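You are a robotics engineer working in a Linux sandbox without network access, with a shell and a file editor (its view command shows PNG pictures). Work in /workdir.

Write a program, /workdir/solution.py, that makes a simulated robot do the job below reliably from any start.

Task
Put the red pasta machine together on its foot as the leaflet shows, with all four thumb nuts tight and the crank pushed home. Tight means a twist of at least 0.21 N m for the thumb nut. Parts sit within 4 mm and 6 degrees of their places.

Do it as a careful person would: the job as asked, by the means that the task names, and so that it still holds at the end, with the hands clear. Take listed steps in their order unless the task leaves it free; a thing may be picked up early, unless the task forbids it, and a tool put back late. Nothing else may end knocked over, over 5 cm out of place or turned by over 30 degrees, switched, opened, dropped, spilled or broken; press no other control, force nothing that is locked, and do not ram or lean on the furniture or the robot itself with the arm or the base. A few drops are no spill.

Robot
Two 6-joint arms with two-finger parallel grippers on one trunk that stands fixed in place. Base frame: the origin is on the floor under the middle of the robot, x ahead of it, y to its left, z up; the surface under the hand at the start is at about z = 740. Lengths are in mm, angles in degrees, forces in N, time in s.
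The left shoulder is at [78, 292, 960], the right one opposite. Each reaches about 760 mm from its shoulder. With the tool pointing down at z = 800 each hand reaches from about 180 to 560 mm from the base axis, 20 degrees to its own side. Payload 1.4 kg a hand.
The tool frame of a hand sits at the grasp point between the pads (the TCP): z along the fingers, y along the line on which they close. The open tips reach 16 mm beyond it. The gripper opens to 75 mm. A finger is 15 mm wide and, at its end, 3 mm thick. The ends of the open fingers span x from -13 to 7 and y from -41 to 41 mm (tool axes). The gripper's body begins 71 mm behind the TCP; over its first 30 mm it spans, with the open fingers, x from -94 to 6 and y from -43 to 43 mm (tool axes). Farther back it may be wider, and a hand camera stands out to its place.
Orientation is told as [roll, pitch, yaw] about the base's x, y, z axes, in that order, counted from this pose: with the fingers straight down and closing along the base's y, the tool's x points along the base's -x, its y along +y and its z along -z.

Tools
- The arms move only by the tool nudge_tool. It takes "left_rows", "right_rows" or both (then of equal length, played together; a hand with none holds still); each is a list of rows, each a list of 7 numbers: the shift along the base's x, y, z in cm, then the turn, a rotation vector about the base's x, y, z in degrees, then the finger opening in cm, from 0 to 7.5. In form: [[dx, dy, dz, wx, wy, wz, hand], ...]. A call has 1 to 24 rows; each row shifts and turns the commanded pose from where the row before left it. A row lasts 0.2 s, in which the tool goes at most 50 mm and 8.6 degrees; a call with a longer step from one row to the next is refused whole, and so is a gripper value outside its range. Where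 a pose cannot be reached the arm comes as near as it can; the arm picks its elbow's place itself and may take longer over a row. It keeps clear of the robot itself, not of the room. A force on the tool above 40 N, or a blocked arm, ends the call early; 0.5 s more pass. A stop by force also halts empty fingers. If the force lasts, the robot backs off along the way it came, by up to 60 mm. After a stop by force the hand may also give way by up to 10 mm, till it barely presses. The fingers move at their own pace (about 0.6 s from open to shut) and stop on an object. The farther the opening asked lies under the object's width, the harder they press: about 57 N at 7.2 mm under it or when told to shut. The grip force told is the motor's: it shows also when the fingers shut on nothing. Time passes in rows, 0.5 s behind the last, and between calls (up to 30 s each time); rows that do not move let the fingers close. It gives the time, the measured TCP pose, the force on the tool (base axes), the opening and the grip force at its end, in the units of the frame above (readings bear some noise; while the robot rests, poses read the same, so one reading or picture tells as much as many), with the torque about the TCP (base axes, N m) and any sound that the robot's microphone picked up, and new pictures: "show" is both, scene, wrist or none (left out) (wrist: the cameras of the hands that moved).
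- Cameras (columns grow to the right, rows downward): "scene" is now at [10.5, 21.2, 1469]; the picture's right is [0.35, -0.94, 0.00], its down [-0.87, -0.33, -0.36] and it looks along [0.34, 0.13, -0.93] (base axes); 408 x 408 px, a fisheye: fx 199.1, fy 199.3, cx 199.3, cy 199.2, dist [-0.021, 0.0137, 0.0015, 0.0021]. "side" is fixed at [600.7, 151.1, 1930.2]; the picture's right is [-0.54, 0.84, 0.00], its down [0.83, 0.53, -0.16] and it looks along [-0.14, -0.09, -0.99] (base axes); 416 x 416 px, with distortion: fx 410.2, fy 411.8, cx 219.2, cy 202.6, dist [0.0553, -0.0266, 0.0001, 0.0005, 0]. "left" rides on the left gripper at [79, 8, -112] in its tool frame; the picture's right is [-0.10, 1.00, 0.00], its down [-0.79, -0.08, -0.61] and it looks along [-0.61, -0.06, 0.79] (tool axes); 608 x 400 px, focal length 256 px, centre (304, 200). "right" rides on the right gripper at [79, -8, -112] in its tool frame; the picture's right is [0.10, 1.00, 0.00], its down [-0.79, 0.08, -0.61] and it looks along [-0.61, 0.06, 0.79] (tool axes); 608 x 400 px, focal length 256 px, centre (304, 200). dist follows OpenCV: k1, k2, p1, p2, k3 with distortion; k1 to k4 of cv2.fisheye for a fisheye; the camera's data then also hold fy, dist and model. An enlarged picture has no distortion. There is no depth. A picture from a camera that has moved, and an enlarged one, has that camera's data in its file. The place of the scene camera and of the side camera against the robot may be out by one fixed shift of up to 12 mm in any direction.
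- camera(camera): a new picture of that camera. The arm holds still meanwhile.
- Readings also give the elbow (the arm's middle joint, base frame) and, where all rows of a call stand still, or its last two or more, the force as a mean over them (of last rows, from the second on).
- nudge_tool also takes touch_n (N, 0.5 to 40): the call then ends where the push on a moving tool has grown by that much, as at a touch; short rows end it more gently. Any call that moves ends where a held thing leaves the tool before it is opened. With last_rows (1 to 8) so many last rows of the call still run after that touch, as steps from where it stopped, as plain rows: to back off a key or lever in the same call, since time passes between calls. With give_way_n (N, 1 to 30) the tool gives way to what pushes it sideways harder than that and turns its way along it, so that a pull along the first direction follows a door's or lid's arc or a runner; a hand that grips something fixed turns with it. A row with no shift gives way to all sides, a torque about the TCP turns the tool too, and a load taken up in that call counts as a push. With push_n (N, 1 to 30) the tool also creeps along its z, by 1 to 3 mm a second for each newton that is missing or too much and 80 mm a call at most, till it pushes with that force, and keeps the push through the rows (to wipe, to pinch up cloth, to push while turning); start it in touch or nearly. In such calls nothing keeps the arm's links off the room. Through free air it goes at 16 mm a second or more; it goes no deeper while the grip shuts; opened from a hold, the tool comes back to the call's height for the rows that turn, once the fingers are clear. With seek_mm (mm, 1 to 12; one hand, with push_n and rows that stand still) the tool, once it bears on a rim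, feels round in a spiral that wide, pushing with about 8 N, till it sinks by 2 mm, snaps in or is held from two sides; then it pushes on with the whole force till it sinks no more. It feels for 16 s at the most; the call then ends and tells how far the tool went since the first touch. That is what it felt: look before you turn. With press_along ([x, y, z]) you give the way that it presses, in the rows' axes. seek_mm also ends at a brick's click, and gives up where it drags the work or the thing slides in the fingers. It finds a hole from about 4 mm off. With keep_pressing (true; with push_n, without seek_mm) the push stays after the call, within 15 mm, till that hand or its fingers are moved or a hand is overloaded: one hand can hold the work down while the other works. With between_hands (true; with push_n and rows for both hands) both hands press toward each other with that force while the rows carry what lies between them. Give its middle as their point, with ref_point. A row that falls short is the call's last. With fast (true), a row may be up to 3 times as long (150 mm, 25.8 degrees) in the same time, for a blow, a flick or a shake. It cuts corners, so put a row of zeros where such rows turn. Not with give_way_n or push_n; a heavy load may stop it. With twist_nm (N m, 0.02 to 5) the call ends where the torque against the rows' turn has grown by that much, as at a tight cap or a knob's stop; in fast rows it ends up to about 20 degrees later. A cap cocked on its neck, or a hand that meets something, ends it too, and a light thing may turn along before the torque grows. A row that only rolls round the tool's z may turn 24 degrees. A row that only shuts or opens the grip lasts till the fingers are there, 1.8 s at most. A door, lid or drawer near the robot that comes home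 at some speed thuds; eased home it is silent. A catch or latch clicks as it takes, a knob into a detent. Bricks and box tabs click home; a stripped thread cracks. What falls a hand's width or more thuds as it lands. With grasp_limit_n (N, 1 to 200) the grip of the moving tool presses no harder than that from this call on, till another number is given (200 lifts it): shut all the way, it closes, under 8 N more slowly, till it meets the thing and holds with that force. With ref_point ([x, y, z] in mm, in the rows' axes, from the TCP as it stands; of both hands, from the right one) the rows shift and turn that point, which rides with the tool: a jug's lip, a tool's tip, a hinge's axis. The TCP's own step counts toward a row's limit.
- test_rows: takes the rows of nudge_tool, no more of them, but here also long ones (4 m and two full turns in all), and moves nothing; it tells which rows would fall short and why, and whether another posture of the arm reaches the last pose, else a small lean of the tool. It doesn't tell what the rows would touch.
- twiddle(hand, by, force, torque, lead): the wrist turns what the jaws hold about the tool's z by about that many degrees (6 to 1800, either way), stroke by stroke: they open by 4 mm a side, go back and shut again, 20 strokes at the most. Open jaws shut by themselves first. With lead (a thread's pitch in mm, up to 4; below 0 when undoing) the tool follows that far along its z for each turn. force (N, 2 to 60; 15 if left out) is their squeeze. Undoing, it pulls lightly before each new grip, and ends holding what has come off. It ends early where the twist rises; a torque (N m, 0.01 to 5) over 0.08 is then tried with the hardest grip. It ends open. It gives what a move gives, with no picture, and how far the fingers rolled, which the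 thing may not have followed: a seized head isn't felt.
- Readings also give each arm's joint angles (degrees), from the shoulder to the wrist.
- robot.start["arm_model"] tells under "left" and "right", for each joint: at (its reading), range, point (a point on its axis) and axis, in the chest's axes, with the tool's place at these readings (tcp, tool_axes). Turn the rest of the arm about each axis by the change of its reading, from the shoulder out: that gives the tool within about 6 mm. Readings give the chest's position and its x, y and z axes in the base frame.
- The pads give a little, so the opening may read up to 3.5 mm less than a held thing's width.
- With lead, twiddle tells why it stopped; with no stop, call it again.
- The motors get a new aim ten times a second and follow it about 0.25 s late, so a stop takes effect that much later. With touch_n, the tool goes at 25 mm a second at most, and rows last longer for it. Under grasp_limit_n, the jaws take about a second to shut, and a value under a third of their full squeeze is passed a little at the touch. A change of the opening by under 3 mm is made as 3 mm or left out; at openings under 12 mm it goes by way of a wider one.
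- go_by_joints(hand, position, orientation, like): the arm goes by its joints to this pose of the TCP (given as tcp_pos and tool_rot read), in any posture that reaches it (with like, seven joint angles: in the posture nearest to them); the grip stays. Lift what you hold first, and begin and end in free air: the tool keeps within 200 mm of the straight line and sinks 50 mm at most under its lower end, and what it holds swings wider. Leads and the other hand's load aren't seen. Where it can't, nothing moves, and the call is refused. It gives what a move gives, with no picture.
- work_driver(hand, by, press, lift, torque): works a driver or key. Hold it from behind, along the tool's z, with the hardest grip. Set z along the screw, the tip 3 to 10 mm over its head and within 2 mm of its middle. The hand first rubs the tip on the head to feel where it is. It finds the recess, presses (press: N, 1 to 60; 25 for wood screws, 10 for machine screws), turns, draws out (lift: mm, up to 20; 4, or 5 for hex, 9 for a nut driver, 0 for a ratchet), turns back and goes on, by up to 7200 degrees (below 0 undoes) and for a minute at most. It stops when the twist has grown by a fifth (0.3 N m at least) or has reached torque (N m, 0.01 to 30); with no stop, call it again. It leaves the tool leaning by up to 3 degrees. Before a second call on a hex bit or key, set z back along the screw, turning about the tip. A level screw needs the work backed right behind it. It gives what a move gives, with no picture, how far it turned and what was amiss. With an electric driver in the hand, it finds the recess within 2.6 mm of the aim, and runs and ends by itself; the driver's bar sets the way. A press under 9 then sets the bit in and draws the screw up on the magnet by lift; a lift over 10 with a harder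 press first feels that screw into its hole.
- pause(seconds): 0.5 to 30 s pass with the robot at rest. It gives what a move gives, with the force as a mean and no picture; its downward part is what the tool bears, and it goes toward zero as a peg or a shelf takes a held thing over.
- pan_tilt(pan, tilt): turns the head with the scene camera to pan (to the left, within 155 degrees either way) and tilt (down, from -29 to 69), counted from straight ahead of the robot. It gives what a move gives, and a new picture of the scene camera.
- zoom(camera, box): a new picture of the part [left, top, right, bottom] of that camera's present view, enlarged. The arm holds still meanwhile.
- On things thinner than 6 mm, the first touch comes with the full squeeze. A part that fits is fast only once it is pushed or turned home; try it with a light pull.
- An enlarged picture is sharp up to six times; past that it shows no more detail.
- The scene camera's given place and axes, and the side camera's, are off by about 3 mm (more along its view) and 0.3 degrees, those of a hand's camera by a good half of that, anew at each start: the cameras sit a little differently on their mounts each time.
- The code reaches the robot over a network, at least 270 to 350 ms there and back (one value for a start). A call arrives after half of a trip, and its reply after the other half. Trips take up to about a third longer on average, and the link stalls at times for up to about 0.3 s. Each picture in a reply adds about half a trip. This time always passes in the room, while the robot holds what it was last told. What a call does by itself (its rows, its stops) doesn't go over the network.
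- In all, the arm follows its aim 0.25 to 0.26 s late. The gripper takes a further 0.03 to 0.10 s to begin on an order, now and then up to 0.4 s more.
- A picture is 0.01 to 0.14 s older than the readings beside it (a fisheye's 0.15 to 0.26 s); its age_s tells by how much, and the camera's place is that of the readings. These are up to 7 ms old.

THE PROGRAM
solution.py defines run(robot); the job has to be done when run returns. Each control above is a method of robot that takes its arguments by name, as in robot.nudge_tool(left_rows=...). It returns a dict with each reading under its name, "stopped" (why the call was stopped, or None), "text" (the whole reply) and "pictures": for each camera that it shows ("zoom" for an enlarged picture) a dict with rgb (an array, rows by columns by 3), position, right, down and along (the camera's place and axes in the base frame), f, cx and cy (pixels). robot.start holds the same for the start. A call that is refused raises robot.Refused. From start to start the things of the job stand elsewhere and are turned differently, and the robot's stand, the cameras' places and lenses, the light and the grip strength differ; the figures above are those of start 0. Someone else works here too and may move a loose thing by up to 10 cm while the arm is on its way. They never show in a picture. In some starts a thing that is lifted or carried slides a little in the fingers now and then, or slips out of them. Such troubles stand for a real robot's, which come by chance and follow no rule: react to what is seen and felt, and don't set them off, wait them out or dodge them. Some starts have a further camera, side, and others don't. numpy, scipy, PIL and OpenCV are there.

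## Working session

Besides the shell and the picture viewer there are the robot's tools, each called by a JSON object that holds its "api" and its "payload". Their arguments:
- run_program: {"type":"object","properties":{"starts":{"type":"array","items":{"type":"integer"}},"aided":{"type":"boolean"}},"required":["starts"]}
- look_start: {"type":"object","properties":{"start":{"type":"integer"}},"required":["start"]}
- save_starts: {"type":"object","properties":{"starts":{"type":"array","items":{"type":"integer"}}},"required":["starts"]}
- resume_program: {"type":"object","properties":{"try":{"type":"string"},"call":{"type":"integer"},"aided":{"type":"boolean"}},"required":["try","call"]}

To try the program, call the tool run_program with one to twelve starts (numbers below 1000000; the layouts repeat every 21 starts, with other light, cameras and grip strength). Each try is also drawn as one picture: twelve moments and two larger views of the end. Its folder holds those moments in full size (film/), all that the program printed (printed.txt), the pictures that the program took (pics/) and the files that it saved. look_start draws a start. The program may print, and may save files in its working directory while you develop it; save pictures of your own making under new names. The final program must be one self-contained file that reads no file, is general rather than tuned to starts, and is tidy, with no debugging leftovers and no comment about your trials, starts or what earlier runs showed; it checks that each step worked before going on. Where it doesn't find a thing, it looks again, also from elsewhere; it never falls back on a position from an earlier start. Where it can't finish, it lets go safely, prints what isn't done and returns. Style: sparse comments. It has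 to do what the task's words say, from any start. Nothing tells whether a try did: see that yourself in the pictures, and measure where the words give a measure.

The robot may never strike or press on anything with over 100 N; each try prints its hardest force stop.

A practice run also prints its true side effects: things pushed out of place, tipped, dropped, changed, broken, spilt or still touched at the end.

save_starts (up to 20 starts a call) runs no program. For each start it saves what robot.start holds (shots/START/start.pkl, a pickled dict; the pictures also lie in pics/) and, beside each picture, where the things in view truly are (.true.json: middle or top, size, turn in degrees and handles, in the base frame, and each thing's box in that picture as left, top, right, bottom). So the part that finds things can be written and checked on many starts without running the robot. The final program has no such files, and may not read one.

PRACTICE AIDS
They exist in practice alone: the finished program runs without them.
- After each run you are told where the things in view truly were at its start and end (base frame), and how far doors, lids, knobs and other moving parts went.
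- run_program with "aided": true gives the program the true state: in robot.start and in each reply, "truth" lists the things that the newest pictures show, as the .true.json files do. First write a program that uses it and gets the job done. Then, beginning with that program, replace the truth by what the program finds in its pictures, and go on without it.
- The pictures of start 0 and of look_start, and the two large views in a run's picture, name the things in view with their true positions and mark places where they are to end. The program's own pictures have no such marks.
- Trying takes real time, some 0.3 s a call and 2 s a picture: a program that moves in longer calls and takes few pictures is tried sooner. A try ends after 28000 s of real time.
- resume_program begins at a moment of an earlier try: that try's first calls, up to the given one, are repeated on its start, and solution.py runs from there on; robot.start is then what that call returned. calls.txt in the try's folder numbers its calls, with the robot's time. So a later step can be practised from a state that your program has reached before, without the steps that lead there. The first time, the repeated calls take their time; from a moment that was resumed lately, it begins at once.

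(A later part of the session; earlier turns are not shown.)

```bash
cd /workdir && cat src/d_arm.py src/e_view.py
```

```text
# ---------------------------------------------------------------- kinematics

SIDES = {'left': 1, 'right': -1}
DOWN = np.diag([-1.0, 1.0, -1.0])
TOOL = pose(DOWN, (-44, 0, -166.3))
JOINT_LOW = np.array([-148.0, -88, 22, -87, 3, -118])
JOINT_HIGH = np.array([173.0, 118, 174, 87, 177, 118])
ROW_UNITS = np.array([10.0, 10, 10, 1, 1, 1])
STIFFNESS = np.radians([80.0, 80, 80, 10, 10, 10])
LINK_WEIGHTS = [(1, (0, 0, 132), 13.7), (2, (122, 0, 55), 9.8), (3, (0, 0, -40), 4.4), (4, (0, 0, 0), 3.9),
                (6, (-30, 0, -110), 6.9)]


def hinge(axis, degrees, at):
    a = np.radians(degrees)
    i, j = (axis + 1) % 3, (axis + 2) % 3
    m = np.tile(pose(EYE, at), np.shape(a) + (1, 1))
    m[..., i, i] = m[..., j, j] = np.cos(a)
    m[..., j, i], m[..., i, j] = np.sin(a), -np.sin(a)
    return m


def chain(side, q):
    """The frames of the six links and of the tool, for one posture or an array of them."""
    q = np.moveaxis(np.asarray(q, float), -1, 0)
    steps = [hinge(2, -side * q[0], (60, 300 * side, 960)), hinge(1, q[1], (20, 0, 0)), hinge(1, q[2] - 90, (0, 0, 264)),
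             hinge(1, q[3] - 90, (245, 0, 60)), hinge(0, side * (q[4] - 90), (0, 0, -74)),
             hinge(2, side * q[5], (0, 0, 0)), TOOL]
    return list(itertools.accumulate(steps, np.matmul))


def solve(side, tool):
    """Joint angles for one tool pose or an array of them; nan out of reach."""
    flange = tool @ inv(TOOL)
    x, y, z = np.moveaxis(flange[..., :3, 3] - (60, 300 * side, 960), -1, 0)
    heading = np.degrees(np.arctan2(y, x))
    m = hinge(2, -heading, (0, 0, 0)) @ flange
    pitch = np.arctan2(m[..., 0, 2], m[..., 2, 2])
    roll, yaw = np.arcsin(np.clip(-m[..., 1, 2], -1, 1)), np.arctan2(m[..., 1, 0], m[..., 1, 1])
    out, up = np.hypot(x, y) - 20 + 74 * np.sin(pitch), z + 74 * np.cos(pitch)
    upper, fore = 264, np.hypot(245, 60)
    with np.errstate(invalid='ignore'):
        bend = np.arccos((out ** 2 + up ** 2 - upper ** 2 - fore ** 2) / (2 * upper * fore))
    shoulder = np.arctan2(out, up) - np.arctan2(fore * np.sin(bend), upper + fore * np.cos(bend))
    elbow = bend + np.arctan2(60, 245)
    return np.stack([-side * heading, *np.degrees([shoulder, elbow, pitch + np.pi - shoulder - elbow]),
                     90 + side * np.degrees(roll), side * np.degrees(yaw)], -1)


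def jacobian(side, q, point):
    """The twist of a point that rides with the tool, per degree of each joint."""
    links = chain(side, q)
    axes = np.array([m[:3, k] * s for m, k, s in zip(links, (2, 1, 1, 1, 0, 2), (-side, 1, 1, 1, side, side))])
    return np.c_[np.radians(np.cross(axes, point - np.array([m[:3, 3] for m in links[:6]]))), axes].T


def refined(side, q, sigma, tool):
    """Joint angles from a guess that is good to sigma, and a reading of the tool's pose."""
    scale = 1 / np.repeat((0.08, 0.04), 3)
    slope, miss = jacobian(side, q, tool[:3, 3]) * scale[:, None], offset(tool, chain(side, q)[6]) * scale
    return q + np.linalg.solve(slope.T @ slope + np.eye(6) / sigma ** 2, slope.T @ miss)


def torques(side, q, point, wrench):
    return np.degrees(jacobian(side, q, point)[:3].T @ wrench[:3]) / 1000 + jacobian(side, q, point)[3:].T @ wrench[3:]


def slack(q):
    """How many degrees the nearest joint has left; negative out of reach."""
    return np.nan_to_num(np.minimum(q - JOINT_LOW, JOINT_HIGH - q).min(-1), nan=-99)


def picture_place(picture):
    u, _, v = np.linalg.svd(np.array([picture['right'], picture['down'], picture['along']], float).T)
    return pose(u @ v, picture['position'])


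# ---------------------------------------------------------------- an arm

class Trouble(Exception):
    """A step did not work out."""


class Slipped(Trouble):
    """A part has left the hand."""


class Arm:
    """Moves one arm against its friction and keeps track of how far its readings are from the truth."""

    # The error holds: joint offsets, shift of the base, twist of the camera, passing joint errors (play and flex).
    ERROR_SIGMAS = np.r_[1.5, 2.5, 2.5, 2.5, 1.5, 1.5, 8, 8, 5, 2, 2, 2, 0.25, 0.25, 0.25, [0.15] * 6]
    LEAST_STEP = np.array([0.06, 0.15, 0.35, 0.1, 0.06, 0.08])
    STEP_NOISE = np.array([0.08, 0.2, 0.45, 0.14, 0.08, 0.1])

    def __init__(self, robot, name):
        self.robot, self.name, self.side = robot, name, SIDES[name]
        self.error, self.error_cov = np.zeros(21), np.diag(self.ERROR_SIGMAS ** 2)
        self.command = self.read_tool(robot.start)
        self.lens = View(robot.start['pictures'][name], picture_place(robot.start['pictures'][name]))
        self.mount = inv(self.command) @ self.lens.place
        self.q = solve(self.side, self.command)
        self.width = self.opening = min(75.0, robot.start[name + '_gripper_width'])
        self.bias, self.extra_band = np.array([0, -0.2, -0.15, -0.1, 0, 0]), np.zeros(6)
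        self.pulse_leads = {way: np.zeros(6) for way in BOTH}
        self.held = self.in_hand = None
        self.weight, self.force, self.parked, self.heard, self.calls = 0.0, np.zeros(3), False, '', 0

    def read_tool(self, reply):
        turn = Rotation.from_euler('xyz', reply[self.name + '_tool_rot'], degrees=True).as_matrix()
        return pose(turn @ DOWN, reply[self.name + '_tcp_pos'])

    def links(self, q=None, error=None):
        q, error = self.q if q is None else q, self.error if error is None else error
        shift = pose(EYE, error[6:9])
        return [shift @ m for m in chain(self.side, q + error[:6] + error[15:])]

    def tool(self, q=None):
        return self.links(q)[6]

    def camera(self, q=None, error=None):
        error = self.error if error is None else error
        return self.links(q, error)[6] @ nudged(self.mount, error[9:15])

    def joints(self, tool):
        return solve(self.side, pose(EYE, -self.error[6:9]) @ tool) - self.error[:6] - self.error[15:]

    def jacobian(self, point, q=None):
        q = self.q if q is None else q
        return jacobian(self.side, q + self.error[:6], point - self.error[6:9])

    def note_joints(self, q):
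        moved = np.abs(q - self.q)
        fade = np.r_[np.ones(15), np.exp(-moved.max() / 25) * np.ones(6)]
        noise = np.r_[np.zeros(15), 0.15 ** 2 * (1 - fade[15:] ** 2) + 0.1 ** 2 * np.minimum(moved / 0.5, 1) + 0.02 ** 2]
        self.error = self.error * fade
        self.error_cov = self.error_cov * np.outer(fade, fade) + np.diag(noise)
        self.q = q
        self.carry()

    def note_picture(self, picture):
        self.note_joints(refined(self.side, self.q, 0.08, picture_place(picture) @ inv(self.mount)))

    def carry(self):
        if self.held:
            self.held.place = self.tool() @ self.in_hand

    def sensitivity(self, place_of, point):
        """How each part of the error moves a point that rides with place_of(error)."""
        now = place_of(self.error)
        return lever(point - now[:3, 3]) @ np.array([offset(place_of(self.error + 0.01 * e), now) / 0.01 for e in np.eye(21)]).T

    def doubt(self, point):
        """The covariance of the camera's place, told at a point."""
        slope = self.sensitivity(lambda error: self.camera(error=error), point)
        return slope @ self.error_cov @ slope.T

    def learn(self, place_of, seen, point, information, floor=(0.3, 0.1)):
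        """Takes in that place_of(error) was measured as seen; information holds for a twist about point."""
        information = np.linalg.solve(np.eye(6) + information * np.repeat(floor, 3) ** 2, information)
        prior = self.error
        for _ in range(3):
            slope, motion = self.sensitivity(place_of, point), seen @ inv(place_of(self.error))
            gain = self.error_cov @ slope.T @ np.linalg.solve(information @ slope @ self.error_cov @ slope.T + np.eye(6), information)
            self.error = prior + gain @ (twist_at(motion, point) + slope @ (self.error - prior))
        self.error_cov = self.error_cov - gain @ slope @ self.error_cov
        self.error_cov = (self.error_cov + self.error_cov.T) / 2
        self.carry()

    def band(self, q):
        """How far a joint's aim has to lead before it moves."""
        links = chain(self.side, q)
        load = sum(w * norm((apply(links[k], at) - links[1][:3, 3])[:2]) for k, at, w in LINK_WEIGHTS) / 1000
        return np.array([0.45, 0.17 * (load + 0.3 * self.weight), 1.0, 1.3, 1.02, 0.97]) + self.extra_band

    def rest_aim(self, q, wrench=None, point=(0, 0, 0)):
        """The aim that holds the arm and its load at q, exerting a wrench (N, N m) at a point of the tool."""
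        tool = chain(self.side, q)[6]
        lead = 0 if wrench is None else torques(self.side, q, apply(tool, point), wrench)
        if self.held:
            middle = apply(tool @ self.in_hand, self.held.shape.middle)
            lead = lead + torques(self.side, q, middle, np.r_[self.weight * UP, 0, 0, 0])
        return q + self.bias + lead / STIFFNESS

    def send(self, aims, openings=None, **options):
        """Plays joint aims, one a row, cut into rows that the robot takes."""
        rows, ends, last, pace = [], [], self.command, 3 if options.get('fast') else 1
        for i, aim in enumerate(aims):
            self.opening = float(np.clip(self.opening if openings is None else openings[i], 0, 75))
            goal = chain(self.side, np.clip(aim, JOINT_LOW, JOINT_HIGH))[6]
            step = offset(goal, last)
            for left in range(int(max(norm(step[:3]) / 49, norm(step[3:]) / 8.4) / pace) + 1, 0, -1):
                row = (offset(goal, last) / left / ROW_UNITS).round(2) * (i == 0 or np.any(aim != aims[i - 1]))
                last = nudged(last, row * ROW_UNITS)
                rows.append([*map(float, row), round(self.opening / 10, 2)])
                ends.append(last)
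        self.calls += 1
        self.parked, self.heard = False, ''
        for i in range(0, len(rows), 24):
            reply = self.robot.nudge_tool(**{self.name + '_rows': rows[i:i + 24]}, **options)
            self.take(reply, ends[i:i + 24][-1])
            self.heard += reply['text']
            if reply['stopped'] and 'twist_nm' in options:
                return True
            if reply['stopped']:
                raise (Slipped if 'left the tool' in reply['stopped'] else Trouble)(reply['stopped'])
            if 'out of reach' in reply['text']:
                self.command = self.read_tool(reply)
                self.reset_command()
                raise Trouble('out of reach')

    def take(self, reply, command):
        tool = self.read_tool(reply)
        self.command = tool if reply['stopped'] else command
        self.width, self.force = reply[self.name + '_gripper_width'], np.array(reply[self.name + '_contact_force'])
        self.torque = np.array(reply[self.name + '_wrist_torque'])  # DEBUG
        self.note_joints(refined(self.side, np.delete(reply[self.name + '_joint angles'], 2), 0.04, tool))

    def reset_command(self):
        """Rows are relative and their errors add up, so now and then the command is set anew by an absolute move."""
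        q = np.clip(self.rest_aim(self.q), JOINT_LOW + 1, JOINT_HIGH - 1)
        tool, self.calls = chain(self.side, q)[6], 0
        angles = Rotation.from_matrix(tool[:3, :3] @ DOWN).as_euler('xyz', degrees=True)
        q0 = self.q  # DEBUG
        try:
            self.take(self.robot.go_by_joints(hand=self.name, position=tool[:3, 3].tolist(), orientation=angles.tolist(),
                                              like=np.insert(q, 2, 0).tolist()), tool)
            log('   reset moved', self.q - q0)  # DEBUG
        except self.robot.Refused:
            pass

    def leads(self, path, least):
        """For each waypoint, the way that each joint is being driven: -1, 0 or 1."""
        reached, way, ways = self.q.copy(), np.zeros(6), []
        for i, q in enumerate(path):
            ahead = path[min(i + 2, len(path) - 1)] - reached
            turning = (np.abs(ahead) > least) & (np.sign(ahead) == np.sign(q - reached))
            way = np.where(turning, np.sign(ahead), way)
            reached = np.where((q - reached) * way > 0, q, reached)
            ways.append(way)
        return np.array(ways)

    def follow(self, path, opening=None, free=True):
        """Runs through joint waypoints, one a row. In free air it learns from where the joints come to rest."""
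        start, ways = self.q, self.leads(path, self.LEAST_STEP)
        aims = [self.rest_aim(q) + way * self.band(q) for q, way in zip(path, ways)]
        aims += aims[-1:] * 2 + [self.rest_aim(path[-1])]
        self.send(aims, None if opening is None else [opening] * len(aims))
        if free:
            short = np.clip(path[-1] - self.q, -1.2, 1.2)
            driven = (ways[-1] != 0) & ((np.abs(self.q - start) > 0.25) | (short * ways[-1] > 0.3))
            self.bias = np.clip(self.bias + 0.25 * short * driven, -1.2, 1.2)
            self.extra_band = np.clip(self.extra_band + 0.1 * short * ways[-1] * driven, -0.5, 1.2)

    def stride(self, legs, lead=0.0, **options):
        """Runs briskly through legs of joint waypoints, each of which begins by setting the fingers."""
        path, openings = [self.q], [self.opening]
        for waypoints, opening in legs:
            path += [path[-1], *waypoints, waypoints[-1]]
            openings += [opening] * (len(waypoints) + 2)
        aims = [self.rest_aim(q) + way * self.band(q) for q, way in zip(path, self.leads(path, self.LEAST_STEP))]
        aims = aims[:-2] + [aims[-1] + lead] * 2 + [self.rest_aim(path[-1])]
        return self.send(aims, openings + openings[-1:], fast=True, **options)

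    def pressing(self, path, wrenches, point):
        """The aims for joint waypoints in contact. Small moves are left to the shoulder and to the wrenches."""
        shoulder = np.arange(6) == 1
        ways = self.leads(path, np.where(shoulder, 0.15, 0.8))
        ways *= shoulder | (np.abs(np.diff([self.q, *path], axis=0)) > 0.03)
        return [self.rest_aim(q, w, point) + way * self.band(q) for q, w, way in zip(path, wrenches, ways)]

    def press(self, path, wrenches, point):
        aims = self.pressing(path, wrenches, point)
        self.send(aims + aims[-1:] + [self.rest_aim(path[-1])])

    def pulse(self, step, free=True):
        """Steps some joints a little, while their friction holds the others."""
        start, way = self.q, np.sign(step)
        rest = self.rest_aim(start + step)
        self.send([rest + way * self.band(start) + sum((way == w) * self.pulse_leads[w] for w in BOTH)] * 3 + [rest])
        short = np.clip(start + step - self.q, -1, 1) + 0.15 * way * (np.abs(self.q - start) < 0.05)
        log('     pulse', step, 'got', self.q - start)  # DEBUG
        for w in BOTH if free else ():
            self.pulse_leads[w] = np.clip(self.pulse_leads[w] + 0.75 * short * (way == w), -1.5, 1.5)

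    def dip(self, depth, point, push=0.0):
        """Lowers a point of the tool by the shoulder alone, the wrist braced with a push."""
        step = (np.arange(6) == 1) * -depth / self.jacobian(apply(self.tool(), point))[2, 1]
< truncated lines 291-326 >
...], axis=1).max()) / stride) + 1
        return list(np.linspace(a, b, count + 1)[1:])

    def line(self, goal, stride=15.0):
        """Joint waypoints along the straight line to a tool pose."""
        start = self.tool()
        step = offset(goal, start)
        count = int(max(norm(step[:3]), 4 * norm(step[3:])) / stride) + 1
        path = self.joints(np.array([nudged(start, step * (i + 1) / count) for i in range(count)]))
        if slack(path[-1]) < -1:
            raise Trouble('out of reach')
        return list(path if np.isfinite(path).all() else np.linspace(self.q, path[-1], count + 1)[1:])

    def grip(self, opening, force=200):
        self.send([self.rest_aim(self.q)] * 2, [opening] * 2, grasp_limit_n=force)

    def gripper(self, tool=None, width=None):
        tool, width = self.tool() if tool is None else tool, self.width if width is None else width
        return [(FINGERS[s], tool @ pose(EYE, (0, s * width / 2, 0))) for s in BOTH] + [(RAIL, tool)]


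# ---------------------------------------------------------------- pictures

# Per material: log(R/G), log(B/G) and log brightness against the table's, each with its spread.
COLOURS = {GREEN: (0.01, 0.05, -0.01, 0.06, -0.15, 0.3), RED: (1.05, 0.25, -0.03, 0.1, -0.9, 0.45),
           BRASS: (0.3, 0.12, -0.65, 0.18, -0.3, 0.35), BLUE: (-0.25, 0.15, 0.55, 0.15, -0.6, 0.4),
           BLACK: (0.15, 0.06, 0.09, 0.06, -1.1, 0.3), WOOD: (0.4, 0.07, -0.2, 0.1, -0.15, 0.4),
           PALE: (0.15, 0.05, 0.07, 0.05, 0.3, 0.35)}


def to_pixels(picture, points):
    """Where points of the base frame lie in a picture as the robot gives it."""
    local = apply(inv(picture_place(picture)), points)
    off = norm(local[..., :2], axis=-1, keepdims=True) + 1e-9
    tangent = off / local[..., 2:]
    if picture.get('model') == 'fisheye':
        theta = np.arctan2(off, local[..., 2:])
        tangent = theta * np.polyval(np.r_[picture['dist'][::-1], 1], theta ** 2)
    return (picture['cx'], picture['cy']) + picture['f'] * tangent * local[..., :2] / off


def stitched(whole, tiles, f=1000):
    """One picture from enlarged parts of another, each brought to its exposure."""
    corners = np.array([(np.array(c) - (t['cx'], t['cy'])) / t['f'] for t in tiles for c in (0, t['rgb'].shape[1::-1])])
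    low = corners.min(0)
    size = tuple(((corners.max(0) - low) * f).astype(int))
    total = np.zeros((*size[::-1], 4), np.float32)
    for tile in tiles:
        view = View(tile, picture_place(whole))
        grid = np.mgrid[8:view.size[0]:12, 8:view.size[1]:12].reshape(2, -1).T
        at = to_pixels(whole, view.eye + 500 * view.rays(grid)).astype(int).clip(0, np.array(whole['rgb'].shape[1::-1]) - 1)
        gain = np.median((whole['rgb'][at[:, 1], at[:, 0]] + 1.0) / (view.rgb[grid[:, 1], grid[:, 0]] + 1.0), 0)
        weight = np.outer(*[np.minimum(np.arange(n), np.arange(n)[::-1]).clip(0, 20) ** 2 for n in view.size[::-1]])
        k = f / view.f
        total += cv2.warpAffine(np.float32(np.dstack([view.rgb * gain * weight[..., None], weight])),
                                np.c_[np.eye(2) * k, -view.centre * k - low * f - 0.5], size)
    rgb = (total[..., :3] / (total[..., 3:] + 1e-6)).clip(0, 255).astype(np.uint8)
    return {'rgb': rgb, 'f': f, 'cx': -low[0] * f, 'cy': -low[1] * f}


def depth_along(bodies, origin, rays):
    """How far each ray runs till it meets one of the bodies."""
    depth = np.full(len(rays), np.inf)
    for shape, place in bodies:
        to = apply(place, shape.middle) - origin
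        near = np.flatnonzero(to @ to - (rays @ to).clip(0) ** 2 < shape.radius ** 2)
        if len(near):
            depth[near] = np.minimum(depth[near], shape.cast(apply(inv(place), origin), rays[near] @ place[:3, :3])[0])
    return depth


class Fit:
    def __init__(self, motion, centre, information, quality, count):
        self.motion, self.centre, self.information, self.quality, self.count = motion, centre, information, quality, count
        self.twist = twist_at(motion, centre)


class View:
    """A picture without distortion, the place it was taken from, and balls that stand for the arms in its way."""

    def __init__(self, picture, place):
        self.place, self.f, self.rgb = place, picture['f'], picture['rgb']
        self.centre, self.size = np.array([picture['cx'], picture['cy']]) - 0.5, np.array(self.rgb.shape[1::-1])
        self.tone = cv2.GaussianBlur(np.sqrt(self.rgb.astype(np.float32) / 255), (0, 0), 0.7)
        self.like = self.hidden = None
        self.balls = np.zeros((0, 4))

    @property
    def eye(self):
        return self.place[:3, 3]

    def pixels(self, points):
        local = (points - self.eye) @ self.place[:3, :3]
        return self.f * local[..., :2] / local[..., 2:].clip(5) + self.centre

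    def rays(self, pixels):
        return unit(np.insert((np.asarray(pixels) - self.centre) / self.f, 2, 1, -1)) @ self.place[:3, :3].T

    def ground(self, pixels, z=TABLE_Z):
        rays = self.rays(pixels)
        return self.eye + rays * (z - self.eye[2]) / np.minimum(rays[..., 2:], -0.02)

    def inside(self, pixels, margin=3):
        return ((pixels > margin) & (pixels < self.size - 1 - margin)).all(-1)

    def scale(self, point):
        return self.f / max((point - self.eye) @ self.place[:3, 2], 20)

    def open_to(self, points, screens):
        """Which of the points nothing covers."""
        far, rays, to = norm(points - self.eye, axis=1), unit(points - self.eye), self.balls[:, :3] - self.eye
        along = rays @ to.T
        shaded = (np.sum(to * to, 1) - along ** 2 < self.balls[:, 3] ** 2) & (along < far[:, None])
        return ~shaded.any(1) & (depth_along(screens, self.eye, rays) > far - 0.6)

    def edges(self, bodies, screens=()):
        """The points on the bodies' edges that can be seen: place, pixel, normal in the picture and length in pixels."""
        found = []
        for shape, place in bodies:
            to = apply(inv(place), self.eye) - shape.at
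            a, b = np.sum(to * shape.n1, 1) > 0, np.sum(to * shape.n2, 1) > 0
            i = np.where(shape.crease, a | b, a != b)
            found.append(np.c_[apply(place, shape.at[i]), (shape.tangent * shape.length[:, None])[i] @ place[:3, :3].T])
        points, spans = np.hsplit(np.vstack(found), 2)
        pixels = self.pixels(points)
        along = self.pixels(points + spans) - pixels
        i = np.flatnonzero(self.inside(pixels) & (norm(along, axis=1) > 0.1))
        i = i[self.open_to(points[i], [*bodies, *screens])]
        return points[i], pixels[i], unit(along[i])[:, ::-1] * (1, -1), norm(along[i], axis=1)

    def steps_near(self, pixels, normals, reach):
        """The three strongest steps in colour across each edge point: how far off, and how sure."""
        across, tangents = np.arange(-reach - 1, reach + 2)[:, None], normals[:, None, ::-1] * (-1, 1)
        colour = 0
        for k in (-1.5, 0, 1.5):
            at = (pixels[:, None] + normals[:, None] * across + k * tangents).astype(np.float32)
            colour = colour + cv2.remap(self.tone, at, None, cv2.INTER_LINEAR, borderMode=cv2.BORDER_REPLICATE) / 3
        g = norm(colour[:, 2:] - colour[:, :-2], axis=2)
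        tops = np.where((g[:, 1:-1] > g[:, 2:]) & (g[:, 1:-1] >= g[:, :-2]), g[:, 1:-1], 0)
        j = np.argsort(-tops, 1)[:, :3]
        a, b, c, top = (np.take_along_axis(m, j + k, 1) for m, k in ((g, 0), (g, 1), (g, 2), (tops, 0)))
        return j + 1 - reach + np.clip(0.5 * (a - c) / (a - 2 * b + c - 1e-9), -0.5, 0.5), top ** 2 / (top ** 2 + 0.03 ** 2)

    def measure(self, bodies, screens, pivot, reach):
        """Per edge point: the steps near it, how it shifts with a twist about pivot, and its length in pixels."""
        points, pixels, normals, lengths = self.edges(bodies, screens)
        if len(points) < 6:
            return np.zeros((0, 13))
        local = apply(inv(self.place), points)
        slope = np.c_[normals, -np.sum(normals * local[:, :2], 1) / local[:, 2]] * self.f / local[:, 2:] @ self.place[:3, :3].T
        return np.c_[(*self.steps_near(pixels, normals, reach), slope, np.radians(np.cross(points - pivot, slope)), lengths)]

    def fit(self, bodies, covariance, screens=(), start=np.eye(4), reaches=(12, 7, 4, 4), partner=None):
        """The rigid motion that lays the bodies' edges on the picture's; covariance holds about the first one's middle."""
        centre = apply(bodies[0][1], bodies[0][0].middle)
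        prior, motion, views = np.linalg.inv(covariance), start, [self] + [partner] * bool(partner)
        for reach in reaches:
            pivot = apply(motion, centre)
            found = [view.measure([(s, motion @ p) for s, p in bodies], screens, pivot, reach) for view in views]
            off, sure, slope, lengths = np.hsplit(np.vstack(found), (3, 6, 12))
            if not len(off):
                return Fit(motion, centre, np.zeros((6, 6)), 0.0, 0)
            so_far, step, share = np.r_[pivot - centre, rotvec(motion)], np.zeros(6), np.minimum(lengths[:, 0] / 8, 1)
            for sigma in np.geomspace(reach / 2, max(0.8, reach / 6), 6):
                weights = sure * np.exp(-0.5 * ((off - (slope @ step)[:, None]) / sigma) ** 2)
                weights /= weights.sum(1, keepdims=True) + 0.1
                information = slope.T @ (slope * (weights.sum(1) * share)[:, None]) / sigma ** 2
                pull = slope.T @ (np.sum(weights * off, 1) * share) / sigma ** 2
                step = np.linalg.solve(information + prior, pull - prior @ so_far)
            motion = nudged(motion, step, pivot)
        lengths = np.concatenate([rows[:, 12] * (self.scale(centre) / view.scale(centre)) ** 0.7 for rows, view in zip(found, views)])
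        return Fit(motion, centre, information, np.average(weights.sum(1), weights=lengths), lengths.sum())

    def colour_fit(self, body, screens):
        """How much of a body shows its colours, less what doesn't (mm2)."""
        shape, place = body
        pixels = self.pixels(apply(place, shape.corners))
        low, high = pixels.min(0).clip(0, self.size - 1), pixels.max(0).clip(0, self.size - 1)
        step = max(1.0, np.sqrt(np.prod(high - low) / 2500))
        pixels = np.mgrid[low[0]:high[0]:step, low[1]:high[1]:step].reshape(2, -1).T
        rays = self.rays(pixels)
        depth, material = shape.cast(apply(inv(place), self.eye), rays @ place[:3, :3])
        i = np.flatnonzero(np.isfinite(depth))
        i = i[self.open_to(self.eye + rays[i] * depth[i, None], screens)]
        x, y = np.int32(pixels[i] + 0.5).T
        area = (step / self.scale(apply(place, shape.middle))) ** 2
        return area * sum(self.like[m][y, x][material[i] == m].sum() for m in shape.materials)

    def classify(self):
        """Works out, per material, how well each pixel shows it: from -1 to 1."""
        blank = self.rgb.max(2) == 0
        self.hidden = blank.astype(np.uint8)
        if self.like:
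            return self
        logs = np.log(cv2.GaussianBlur(self.rgb.astype(np.float32), (0, 0), 0.8) + 4)
        features = [logs[..., 0] - logs[..., 1], logs[..., 2] - logs[..., 1], logs[..., 1]]
        red, blue, light = few = np.array([f[::5, ::5].ravel() for f in features])
        green = few[:, (red < 0.02) & (2 * red + blue < -0.15) & (blue < 0.1) & (light > 3.6)]
        table = np.median(green, 1) if green.shape[1] > 200 else np.float32((-0.12, -0.13, 4.5))
        odds = {}
        for material, numbers in COLOURS.items():
            off = sum(((f - (t + m)) / s) ** 2 for f, t, m, s in zip(features, table, numbers[::2], numbers[1::2]))
            odds[material] = (1 + off / 8) ** -5 / float(np.prod(numbers[1::2]))
        half = sum(odds.values()) / 2
        self.like = {material: np.where(blank, 0, p / half - 1) for material, p in odds.items()}
        self.like[MIRROR] = np.maximum(self.like[PALE], -0.3 * self.like[RED])
        return self

    def paint(self, canvas, body, value=None, k=1.0, shift=0.0):
        """Draws a body in its materials' numbers, or in one value."""
        shape, place = body
        eye = apply(inv(place), self.eye)
        for piece in sorted(shape.pieces, key=lambda p: -norm((p.low + p.high) / 2 - eye)):
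            outline = np.int32((self.pixels(apply(place, piece.corners)) * k + shift).clip(-3e4, 3e4) * 16)
            cv2.fillConvexPoly(canvas, cv2.convexHull(outline), piece.material if value is None else value, cv2.LINE_8, 4)

    def hide(self, bodies):
        """What these bodies cover tells nothing about anything else."""
        canvas = np.zeros_like(self.hidden)
        for body in bodies:
            self.paint(canvas, body, 1)
        self.hidden |= cv2.dilate(canvas, np.ones((3, 3), np.uint8))

    def match(self, shape, places, reach):
        """Slides the shape's colours over the picture by up to reach mm, from each of the places.

        Gives per place the area that agrees (mm2), its share of the part in view, that part's share and the shift."""
        middle = apply(places[0], shape.middle)
        scale, at = self.scale(middle), self.pixels(middle)
        k = min(1.0, 70 / (shape.radius * scale))
        spans = [np.abs(self.pixels(apply(p, shape.corners)) - at).max() for p in places[::len(places) // 6 + 1]]
        half, slide = min(int(max(spans) * k * 1.15) + 3, 250), int(reach * scale * k)
        warp, size = np.c_[np.eye(2) * k, half + slide - at * k], (2 * (half + slide) + 1,) * 2
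        seen = 1 - cv2.warpAffine(self.hidden, warp, size, flags=cv2.INTER_NEAREST, borderValue=1)
        window = np.dstack([cv2.warpAffine(self.like[m], warp, size) * seen - 0.08 * (1 - seen) for m in shape.materials])
        results = []
        for place in places:
            canvas = np.full((6 * half + 3,) * 2, ANY, np.uint8)
            self.paint(canvas, (shape, place), None, 3 * k, 3 * (half - at * k) + 1)
            canvas = canvas[1::3, 1::3]
            template = np.float32(canvas[..., None] == shape.materials)
            _, best, _, (x, y) = cv2.minMaxLoc(cv2.matchTemplate(np.float32(window), template, cv2.TM_CCORR))
            shown, whole = np.sum(seen[y:y + 2 * half + 1, x:x + 2 * half + 1][canvas != ANY]) + 1, template.sum() + 1
            results.append((best / (k * scale) ** 2, (best + 0.08 * (whole - shown)) / shown, shown / whole,
                            (np.array([x, y]) - slide) / k))
        return results

    def locate(self, shape, place, reach, depths, yaws):
        """Where the shape's colours fit best, up to reach mm across the view from a place."""
        centre = apply(place, shape.middle)
        ray = unit(centre - self.eye)
        places = [nudged(place, np.r_[ray * far, UP * yaw], centre) for far in depths for yaw in yaws]
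        (*_, shift), best = max(zip(self.match(shape, places, reach), places), key=lambda r: r[0][0] * (1 + r[0][1]))
        return shifted(best, (self.rays(self.pixels(centre) + shift) - ray) * norm(centre - self.eye))
```

```bash
cd /workdir && sed -n 283,335p src/d_arm.py; cat src/f_bench.py
```

```text
        short = np.clip(start + step - self.q, -1, 1) + 0.15 * way * (np.abs(self.q - start) < 0.05)
        log('     pulse', step, 'got', self.q - start)  # DEBUG
        for w in BOTH if free else ():
            self.pulse_leads[w] = np.clip(self.pulse_leads[w] + 0.75 * short * (way == w), -1.5, 1.5)

    def dip(self, depth, point, push=0.0):
        """Lowers a point of the tool by the shoulder alone, the wrist braced with a push."""
        step = (np.arange(6) == 1) * -depth / self.jacobian(apply(self.tool(), point))[2, 1]
        braced = self.rest_aim(self.q + step, np.r_[-push * UP, 0, 0, 0], point)
        lead = np.sign(step) * self.band(self.q) + (step != 0) * self.pulse_leads[1 if step[1] > 0 else -1]
        self.send([braced + lead] * 3 + [self.rest_aim(self.q + step)])

    def give(self, point):
        """The way along the table in which the wrist gives when a point is pressed down on something."""
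        slope = self.jacobian(point)[:3, 3:5]
        weakest = slope[:, np.argmax(np.abs(slope[2]) / self.band(self.q)[3:5])]
        return unit(weakest * np.sign(weakest[2]) * (1, 1, 0))

    def correction(self, goal, point, weights, later=()):
        """The joint steps that best take the tool to a goal at a point, and the weighted miss without them.

        The joints named in later make their step afterwards, till the tool is there."""
        miss, slope = weights @ twist_at(goal @ inv(self.tool()), point), weights @ self.jacobian(point)
        noise, options = norm(slope, axis=0) * self.STEP_NOISE, []
        noise[list(later)] = 0
        for used in itertools.product(*[(True,) if j in later else (False, True) for j in range(6)]):
            used = np.array(used)
            part = slope * used
            step = np.linalg.solve(part.T @ part + np.diag(0.05 * noise ** 2 + 1e-6), part.T @ miss)
            options.append((np.hypot(norm(miss - part @ step), norm(noise[used] * np.hypot(1, step[used] / 2))), step * used))
        return min(options, key=lambda o: o[0])[1], options[0][0]

    def trim(self, goal, point, weights, pulses=3):
        for _ in range(pulses):
            step, miss = self.correction(goal, point, weights)
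            if miss < 1 or not step.any():
                break
            self.pulse(step)

    def sweep(self, a, b, stride=40.0):
        """Joint waypoints from a to b, at most a stride apart at the tool."""
        tools = chain(self.side, np.linspace(a, b, 9))[6]
        steps = np.array([offset(m, n) for m, n in zip(tools[1:], tools)])
        count = int(8 * max(norm(steps[:, :3], axis=1).max(), 5.5 * norm(steps[:, 3:], axis=1).max()) / stride) + 1
        return list(np.linspace(a, b, count + 1)[1:])

    def line(self, goal, stride=15.0):
        """Joint waypoints along the straight line to a tool pose."""
        start = self.tool()
        step = offset(goal, start)
        count = int(max(norm(step[:3]), 4 * norm(step[3:])) / stride) + 1
        path = self.joints(np.array([nudged(start, step * (i + 1) / count) for i in range(count)]))
        if slack(path[-1]) < -1:


# ---------------------------------------------------------------- what stands on the table

FRAMES = ('dial frame', 'crank frame')
PARTS = {'dial frame': 1, 'crank frame': 1, 'chute': 1, 'scraper': 2, 'bearing': 4, 'roller': 2, 'yoke': 2, 'nut': 4,
         'hopper': 1, 'crank': 1}
MAIN_MATERIAL = {'dial frame': RED, 'crank frame': RED, 'yoke': RED, 'bearing': BRASS, 'scraper': BLUE, 'crank': WOOD,
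                 'chute': PALE, 'hopper': PALE, 'roller': PALE, 'nut': BLACK}
# After how many degrees about the upright a part looks the same again.
PERIOD = {'scraper': 180, 'bearing': 180, 'roller': 180, 'yoke': 180, 'hopper': 180, 'nut': 30}
# The ways a part can lie, the usual one first.
FRAME_RESTS = [EYE, rx(90), rx(-70), rx(180), ry(90)]
RESTS = {'dial frame': FRAME_RESTS, 'crank frame': FRAME_RESTS, 'chute': [EYE, ry(90), ry(206)],
         'scraper': [EYE, ry(90), ry(180)], 'bearing': [EYE, rx(90), ry(90), rx(180)], 'roller': [EYE],
         'yoke': [EYE, rx(90), rx(168)], 'nut': [EYE, rx(180), rx(90)], 'hopper': [EYE, rx(180), ry(70)],
         'crank': [ry(-90), ry(90)]}


def nearest_rest(thing):
    return max(RESTS[thing.kind], key=lambda rest: rest[2] @ thing.place[2, :3])


def levelled(thing):
    """The turn of a part that lies flat about as this one does."""
    rest = nearest_rest(thing)
    return rz(yaw_of(thing.place[:3, :3] @ rest.T)) @ rest


class Sighting:
    def __init__(self, view, kind, place, fit):
        area, agreement, self.shown, _ = view.match(SHAPES[kind], [place], 0)[0]
        self.kind, self.place, self.fit, self.quality, self.agreement = kind, place, fit, fit.quality, agreement
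        self.score, self.outline = area * fit.quality, fit.count * (fit.quality - 0.55) / view.scale(fit.centre)
        self.good = agreement > 0.2 and fit.quality > 0.52 and agreement + fit.quality > 0.95 and self.shown > 0.12


class Bench:
    """The table, the walls beside it and the things on it."""

    def __init__(self):
        self.things, self.phantoms, self.fixtures, self.walls, self.table = [], [], {}, [], None

    @property
    def foot(self):
        return self.fixtures['foot']

    def bodies(self, but=()):
        return [t.body() for t in [*self.fixtures.values(), *self.things] if t not in but]

    def missing(self):
        kinds = [t.kind for t in self.things]
        short = [kind for kind, count in PARTS.items() if kinds.count(kind) < count]
        return list(dict.fromkeys([*FRAMES, *short])) if set(short) & set(FRAMES) else short

    def on_table(self, points, margin=0.0):
        place, half = self.table
        return (np.abs(apply(inv(place), points)[..., :2]) < half - margin).all(-1)

    def floor(self, points):
        """The height of what a thing would rest on, under each point."""
        if 'rack' not in self.fixtures:
            return np.full(points.shape[:-1], TABLE_Z)
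        board = SHAPES['rack'].pieces[0].high
        return TABLE_Z + board[2] * (np.abs(apply(inv(self.fixtures['rack'].place), points)) < board)[..., :2].all(-1)

    def rested(self, shape, turn, at, rock=False):
        """The pose of a shape that rests with its middle above a point; with rock, it tips along its length."""
        places = []
        for tip in np.arange(-14, 15, 1.0) if rock else [0]:
            tipped = rot(unit(np.cross(UP, turn[:, 1])) * tip) @ turn
            place = pose(tipped, np.r_[at[:2], 0] - tipped @ shape.middle)
            points = apply(place, shape.at if rock else shape.corners)
            lift = np.max((self.floor(points) if rock else TABLE_Z) - points[:, 2])
            places.append((lift, shifted(place, lift * UP)))
        return min(places, key=lambda p: p[0])[1]

    def near_rack(self, shape, place):
        return self.floor(apply(place, shape.at[::4])).max() > TABLE_Z

    def slid(self, view, shape, place, shift):
        """The place moved over the table so that it shifts by so many pixels."""
        middle = apply(place, shape.middle)
        return shifted(place, view.ground(view.pixels(middle) + shift, middle[2]) - middle)

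    def sight(self, view, kind, place, screens, sway=0.0):
        """Settles a guess at a part on the picture's edges and rates it; sway is the camera's doubt in height."""
        shape = SHAPES[kind]
        middle = apply(place, shape.middle)
        raised = shifted(place, view.ground(view.pixels(middle), middle[2] + 8) - middle)
        loose = kind in ('scraper', 'roller') and self.near_rack(shape, raised)
        place = raised if loose else place
        first, tilt = int(np.clip(4 * view.scale(place[:3, 3]), 6, 14)), 0.3 + sway / 2
        for _ in range(1 + loose):
            if loose:
                level = rot(np.cross(UP, place[:3, 1]) * np.degrees(place[2, 1])) @ place[:3, :3]
                pixel = view.pixels(apply(place, shape.middle))
                for _ in range(2):
                    place = self.rested(shape, level, view.ground(pixel, apply(place, shape.middle)[2]), True)
            doubt = spread(rz(yaw_of(place)), 6, 6, 0.3 + sway * (1 + loose), tilt + 3 * loose,
                           tilt + 10 * loose * (kind == 'scraper'), 8)
            fit = view.fit([(shape, place)], doubt, screens, reaches=(first, first * 2 // 3, 4))
            place = fit.motion @ place
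        return Sighting(view, kind, place, fit)

    def settle(self, view, kind, place, screens, doubt):
        """The same for a part whose place is known within some mm."""
        first = int(np.clip(1.5 * doubt * view.scale(place[:3, 3]), 6, 16))
        tilt = 0.3 * doubt + 4 * (kind == 'scraper')
        covariance = spread(rz(yaw_of(place)), doubt, doubt, 0.5 * doubt, 0.3 * doubt, tilt, doubt)
        fit = view.fit([(SHAPES[kind], place)], covariance, screens, reaches=(first, first * 2 // 3, 5, 4))
        return Sighting(view, kind, fit.motion @ place, fit)

    def refind(self, view, thing, screens, doubt):
        """The best sighting of a part that lies within some mm of where it was, and at about the same height."""
        starts, height = [thing.place], thing.middle()[2]
        for reach, step in ((4.5, 0), (2, 1), (1.5, 0.6), (1, 0.3))[:4 if doubt > 3 else 2]:
            middle = apply(starts[-1], thing.shape.middle)
            places = [nudged(starts[-1], np.r_[0, 0, 0, yaw * UP], middle) for yaw in np.unique(np.array([-1, 0, 1]) * step * doubt)]
            (*_, shift), best = max(zip(view.match(thing.shape, places, reach * doubt), places), key=lambda r: r[0][0] * (1 + r[0][1]))
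            starts.append(self.slid(view, thing.shape, best, shift))
        middle = apply(starts[-1], thing.shape.middle)
        starts += [shifted(starts[-1], view.ground(view.pixels(middle), height + s * 0.8 * doubt) - middle) for s in BOTH]
        return max((self.settle(view, thing.kind, start, screens, doubt) for start in starts),
                   key=lambda s: s.score * (1 - 0.06 * ((apply(s.place, thing.shape.middle)[2] - height) / doubt) ** 2))

    def in_machine(self, thing):
        return thing.middle()[2] > TABLE_Z + 35 and (np.abs(apply(inv(self.foot.place), thing.middle())[:2]) < (88, 108)).all()

    def search(self, view, kind, turns, pixel, reach, screens, sway=0.0, tries=3):
        """The best sightings of a part in one of these turns, near a pixel."""
        shape = SHAPES[kind]
        height = apply(self.rested(shape, turns[0], UP), shape.middle)[2]
        places = [self.rested(shape, turn, view.ground(pixel, height)) for turn in turns]
        ranked = sorted(zip(view.match(shape, places, reach), places), key=lambda r: -r[0][0])
        chosen = []
        for (area, agreement, _, shift), place in ranked:
            if len(chosen) < tries and area > 0.6 * ranked[0][0][0] and agreement > 0.15 and all(
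                    norm(offset(place, other)[3:]) > 20 for other, _ in chosen):
                chosen.append((place, self.slid(view, shape, place, shift)))
        return [self.sight(view, kind, place, screens, sway) for _, place in chosen]

    def turns(self, kind, rest):
        step = min(30.0, 420 / SHAPES[kind].radius)
        period = PERIOD.get(kind, 360) if rest[2, 2] ** 2 > 0.99 else 360
        return [rz(yaw) @ rest for yaw in np.linspace(0, period, int(period / step), endpoint=False)]

    def prepare(self, view, screens):
        """Sets a picture up for finding parts: only the table counts, and not what is known on it."""
        view.classify()
        y, x = np.mgrid[:view.size[1]:4, :view.size[0]:4]
        within = self.on_table(view.ground(np.dstack([x, y]), TABLE_Z + 4), 2)
        within = cv2.resize(np.uint8(within), tuple(view.size), interpolation=cv2.INTER_NEAREST)
        view.hidden |= (within == 0) & (view.like[RED] < 0) & (view.like[BLUE] < 0)
        view.hide([body for body in screens if body[0] is not SHAPES['rack']])
        if 'rack' in self.fixtures:
            board = np.zeros_like(view.hidden)
            view.paint(board, self.fixtures['rack'].body(), 1)
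            view.like[WOOD][cv2.dilate(board, np.ones((5, 5), np.uint8)) > 0] = 0

    def discover(self, view, screens=(), sway=0.0, fallen=False):
        """Adds the missing parts that a picture shows; with fallen, also those that lie in another way."""
        screens = list(screens)
        self.prepare(view, self.bodies() + screens)
        found = []
        for material in dict.fromkeys(MAIN_MATERIAL.values()):
            spent = np.zeros_like(view.hidden)
            for _ in range(14):
                kinds = [k for k in self.missing() if MAIN_MATERIAL[k] == material]
                mask = np.uint8((view.like[material] > 0.2) & (view.hidden + spent == 0))
                count, labels, stats, centres = cv2.connectedComponentsWithStats(
                    cv2.morphologyEx(mask, cv2.MORPH_OPEN, np.ones((3, 3), np.uint8)))
                if count < 2 or not kinds:
                    break
                blob = 1 + np.argmax(stats[1:, cv2.CC_STAT_AREA])
                if stats[blob, cv2.CC_STAT_AREA] < 40 * view.scale(view.ground(centres[blob])) ** 2:
                    break
                sightings = [s for kind in kinds for rest in RESTS[kind][:None if fallen else 1]
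                             for s in self.search(view, kind, self.turns(kind, rest), centres[blob],
                                                  0.7 * SHAPES[kind].radius + 5, self.bodies() + screens, sway)]
                if globals().get('DEBUG'): print(material, view.ground(centres[blob]), stats[blob, 4], [(s.kind, round(s.agreement, 2), round(s.quality, 2), round(s.shown, 2), round(s.score)) for s in sightings])  # DEBUG
                sightings = [s for s in sightings if s.good and self.room_for(s)]
                if sightings:
                    best = max(sightings, key=lambda s: s.score)
                    found.append(Thing(best.kind, best.place))
                    found[-1].sighting = best
                    self.things.append(found[-1])
                    view.hide([found[-1].body()])
                    view.hidden |= cv2.dilate(view.hidden, np.ones((7, 7), np.uint8)) & (labels == blob)
                else:
                    spent[labels == blob] = 1
        if any(t.kind in FRAMES for t in found):
            self.tell_frames_apart(view, [t for t in found if t.kind in FRAMES], screens)
        return found

    def room_for(self, sighting):
        points = apply(sighting.place, SHAPES[sighting.kind].at[::3])
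        others = [body for body in self.bodies() if body[0] is not SHAPES['rack']]
        if any(t.kind == sighting.kind and norm(t.middle() - sighting.fit.centre) < 12 for t in self.phantoms):
            return False
        return self.on_table(points.mean(0)) and all(np.mean(s.distance(apply(inv(p), points)) < -2) < 0.2 for s, p in others)

    def find_fixture(self, view, kind, near, reach, yaws):
        shape = SHAPES[kind]
        for _ in range(2):
            places = [self.rested(shape, rz(yaw), near) for yaw in yaws]
            (_, agreement, _, shift), place = max(zip(view.match(shape, places, reach), places), key=lambda r: r[0][0])
            place, reach = self.slid(view, shape, place, shift), 30
            near = apply(place, shape.middle)
        free = 10 if kind == 'foot' else 0.5
        fit = view.fit([(shape, place)], spread(EYE, 10, 10, free, 0.3, 0.3, 4), self.bodies(), reaches=(14, 9, 6, 4, 4))
        if agreement > 0.2 and fit.quality > 0.35:
            self.fixtures[kind] = Thing(kind, fit.motion @ place)
            self.fixtures[kind].sighting = (agreement, fit.quality)

    def find_table(self, view):
        green = cv2.morphologyEx(np.uint8(view.like[GREEN] > 0.6), cv2.MORPH_OPEN, np.ones((9, 9), np.uint8))
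        _, labels, stats, _ = cv2.connectedComponentsWithStats(green)
        y, x = np.nonzero(labels == 1 + np.argmax(stats[1:, cv2.CC_STAT_AREA]))
        points = view.ground(np.c_[x, y][::7])
        centre, _, yaw = cv2.minAreaRect(np.float32(points[:, :2]))
        place = pose(rz((yaw + 45) % 90 - 45), (*centre, TABLE_Z))
        half = np.abs(apply(inv(place), points))[:, :2].max(0)
        self.table = place, half
        self.walls = [(place[:3, i], place[:3, i] @ place[:3, 3] + half[i]) for i in (0, 1)]

    def survey(self, view):
        """Reads the first picture of the whole table. The foot's known height sets the camera right."""
        self.find_table(view.classify())
        self.prepare(view, [])
        self.find_fixture(view, 'foot', self.table[0][:3, 3], 300, np.arange(-30, 31, 3))
        if 'foot' not in self.fixtures:
            raise Trouble('the foot is not in sight')
        level = pose(rz(yaw_of(self.foot.place)), (*self.foot.place[:2, 3], TABLE_Z + FOOT_HEIGHT))
        view.place, self.foot.place = level @ inv(self.foot.place) @ view.place, level
        self.find_table(view)
        for kind, yaws in (('leaflet', np.arange(-20, 21, 2)), ('rack', np.arange(-45, 46, 3))):
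            view.hide(self.bodies())
            self.find_fixture(view, kind, self.table[0][:3, 3] + (200 * (kind == 'leaflet'), 0, 0), 450, yaws)
        self.discover(view)

    def tell_frames_apart(self, view, frames, screens):
        """The side frames differ only in their boss, which may face away; evidence for kind and side adds up."""
        self.prepare(view, [*self.bodies(frames), *screens])
        for frame in frames:
            others = [*self.bodies([frame]), *screens]
            seen = [self.settle(view, kind, frame.place @ pose(rz(a)), others, 2) for kind in FRAMES for a in (0, 180)]
            log('     frames', [(round(s.score), round(s.outline), round(yaw_of(s.place))) for s in seen])  # DEBUG
            if any(s.good for s in seen):
                frame.evidence += np.reshape([s.score + 6 * s.outline for s in seen], (2, 2)) * view.scale(frame.middle())
        both = [t for t in self.things if t.kind in FRAMES]
        orders = [kinds for kinds in itertools.permutations((0, 1), len(both))
                  if all(FRAMES[k] == t.kind for k, t in zip(kinds, both) if t.fitted)]
        for k, frame in zip(max(orders, key=lambda kinds: sum(t.evidence[k].max() for k, t in zip(kinds, both))), both):
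            flip = not frame.fitted and frame.evidence[k, 1] > frame.evidence[k, 0]
            frame.become(FRAMES[k], frame.place @ pose(rz(180 * flip)))
            frame.evidence = np.roll(frame.evidence, int(flip), 1)
```

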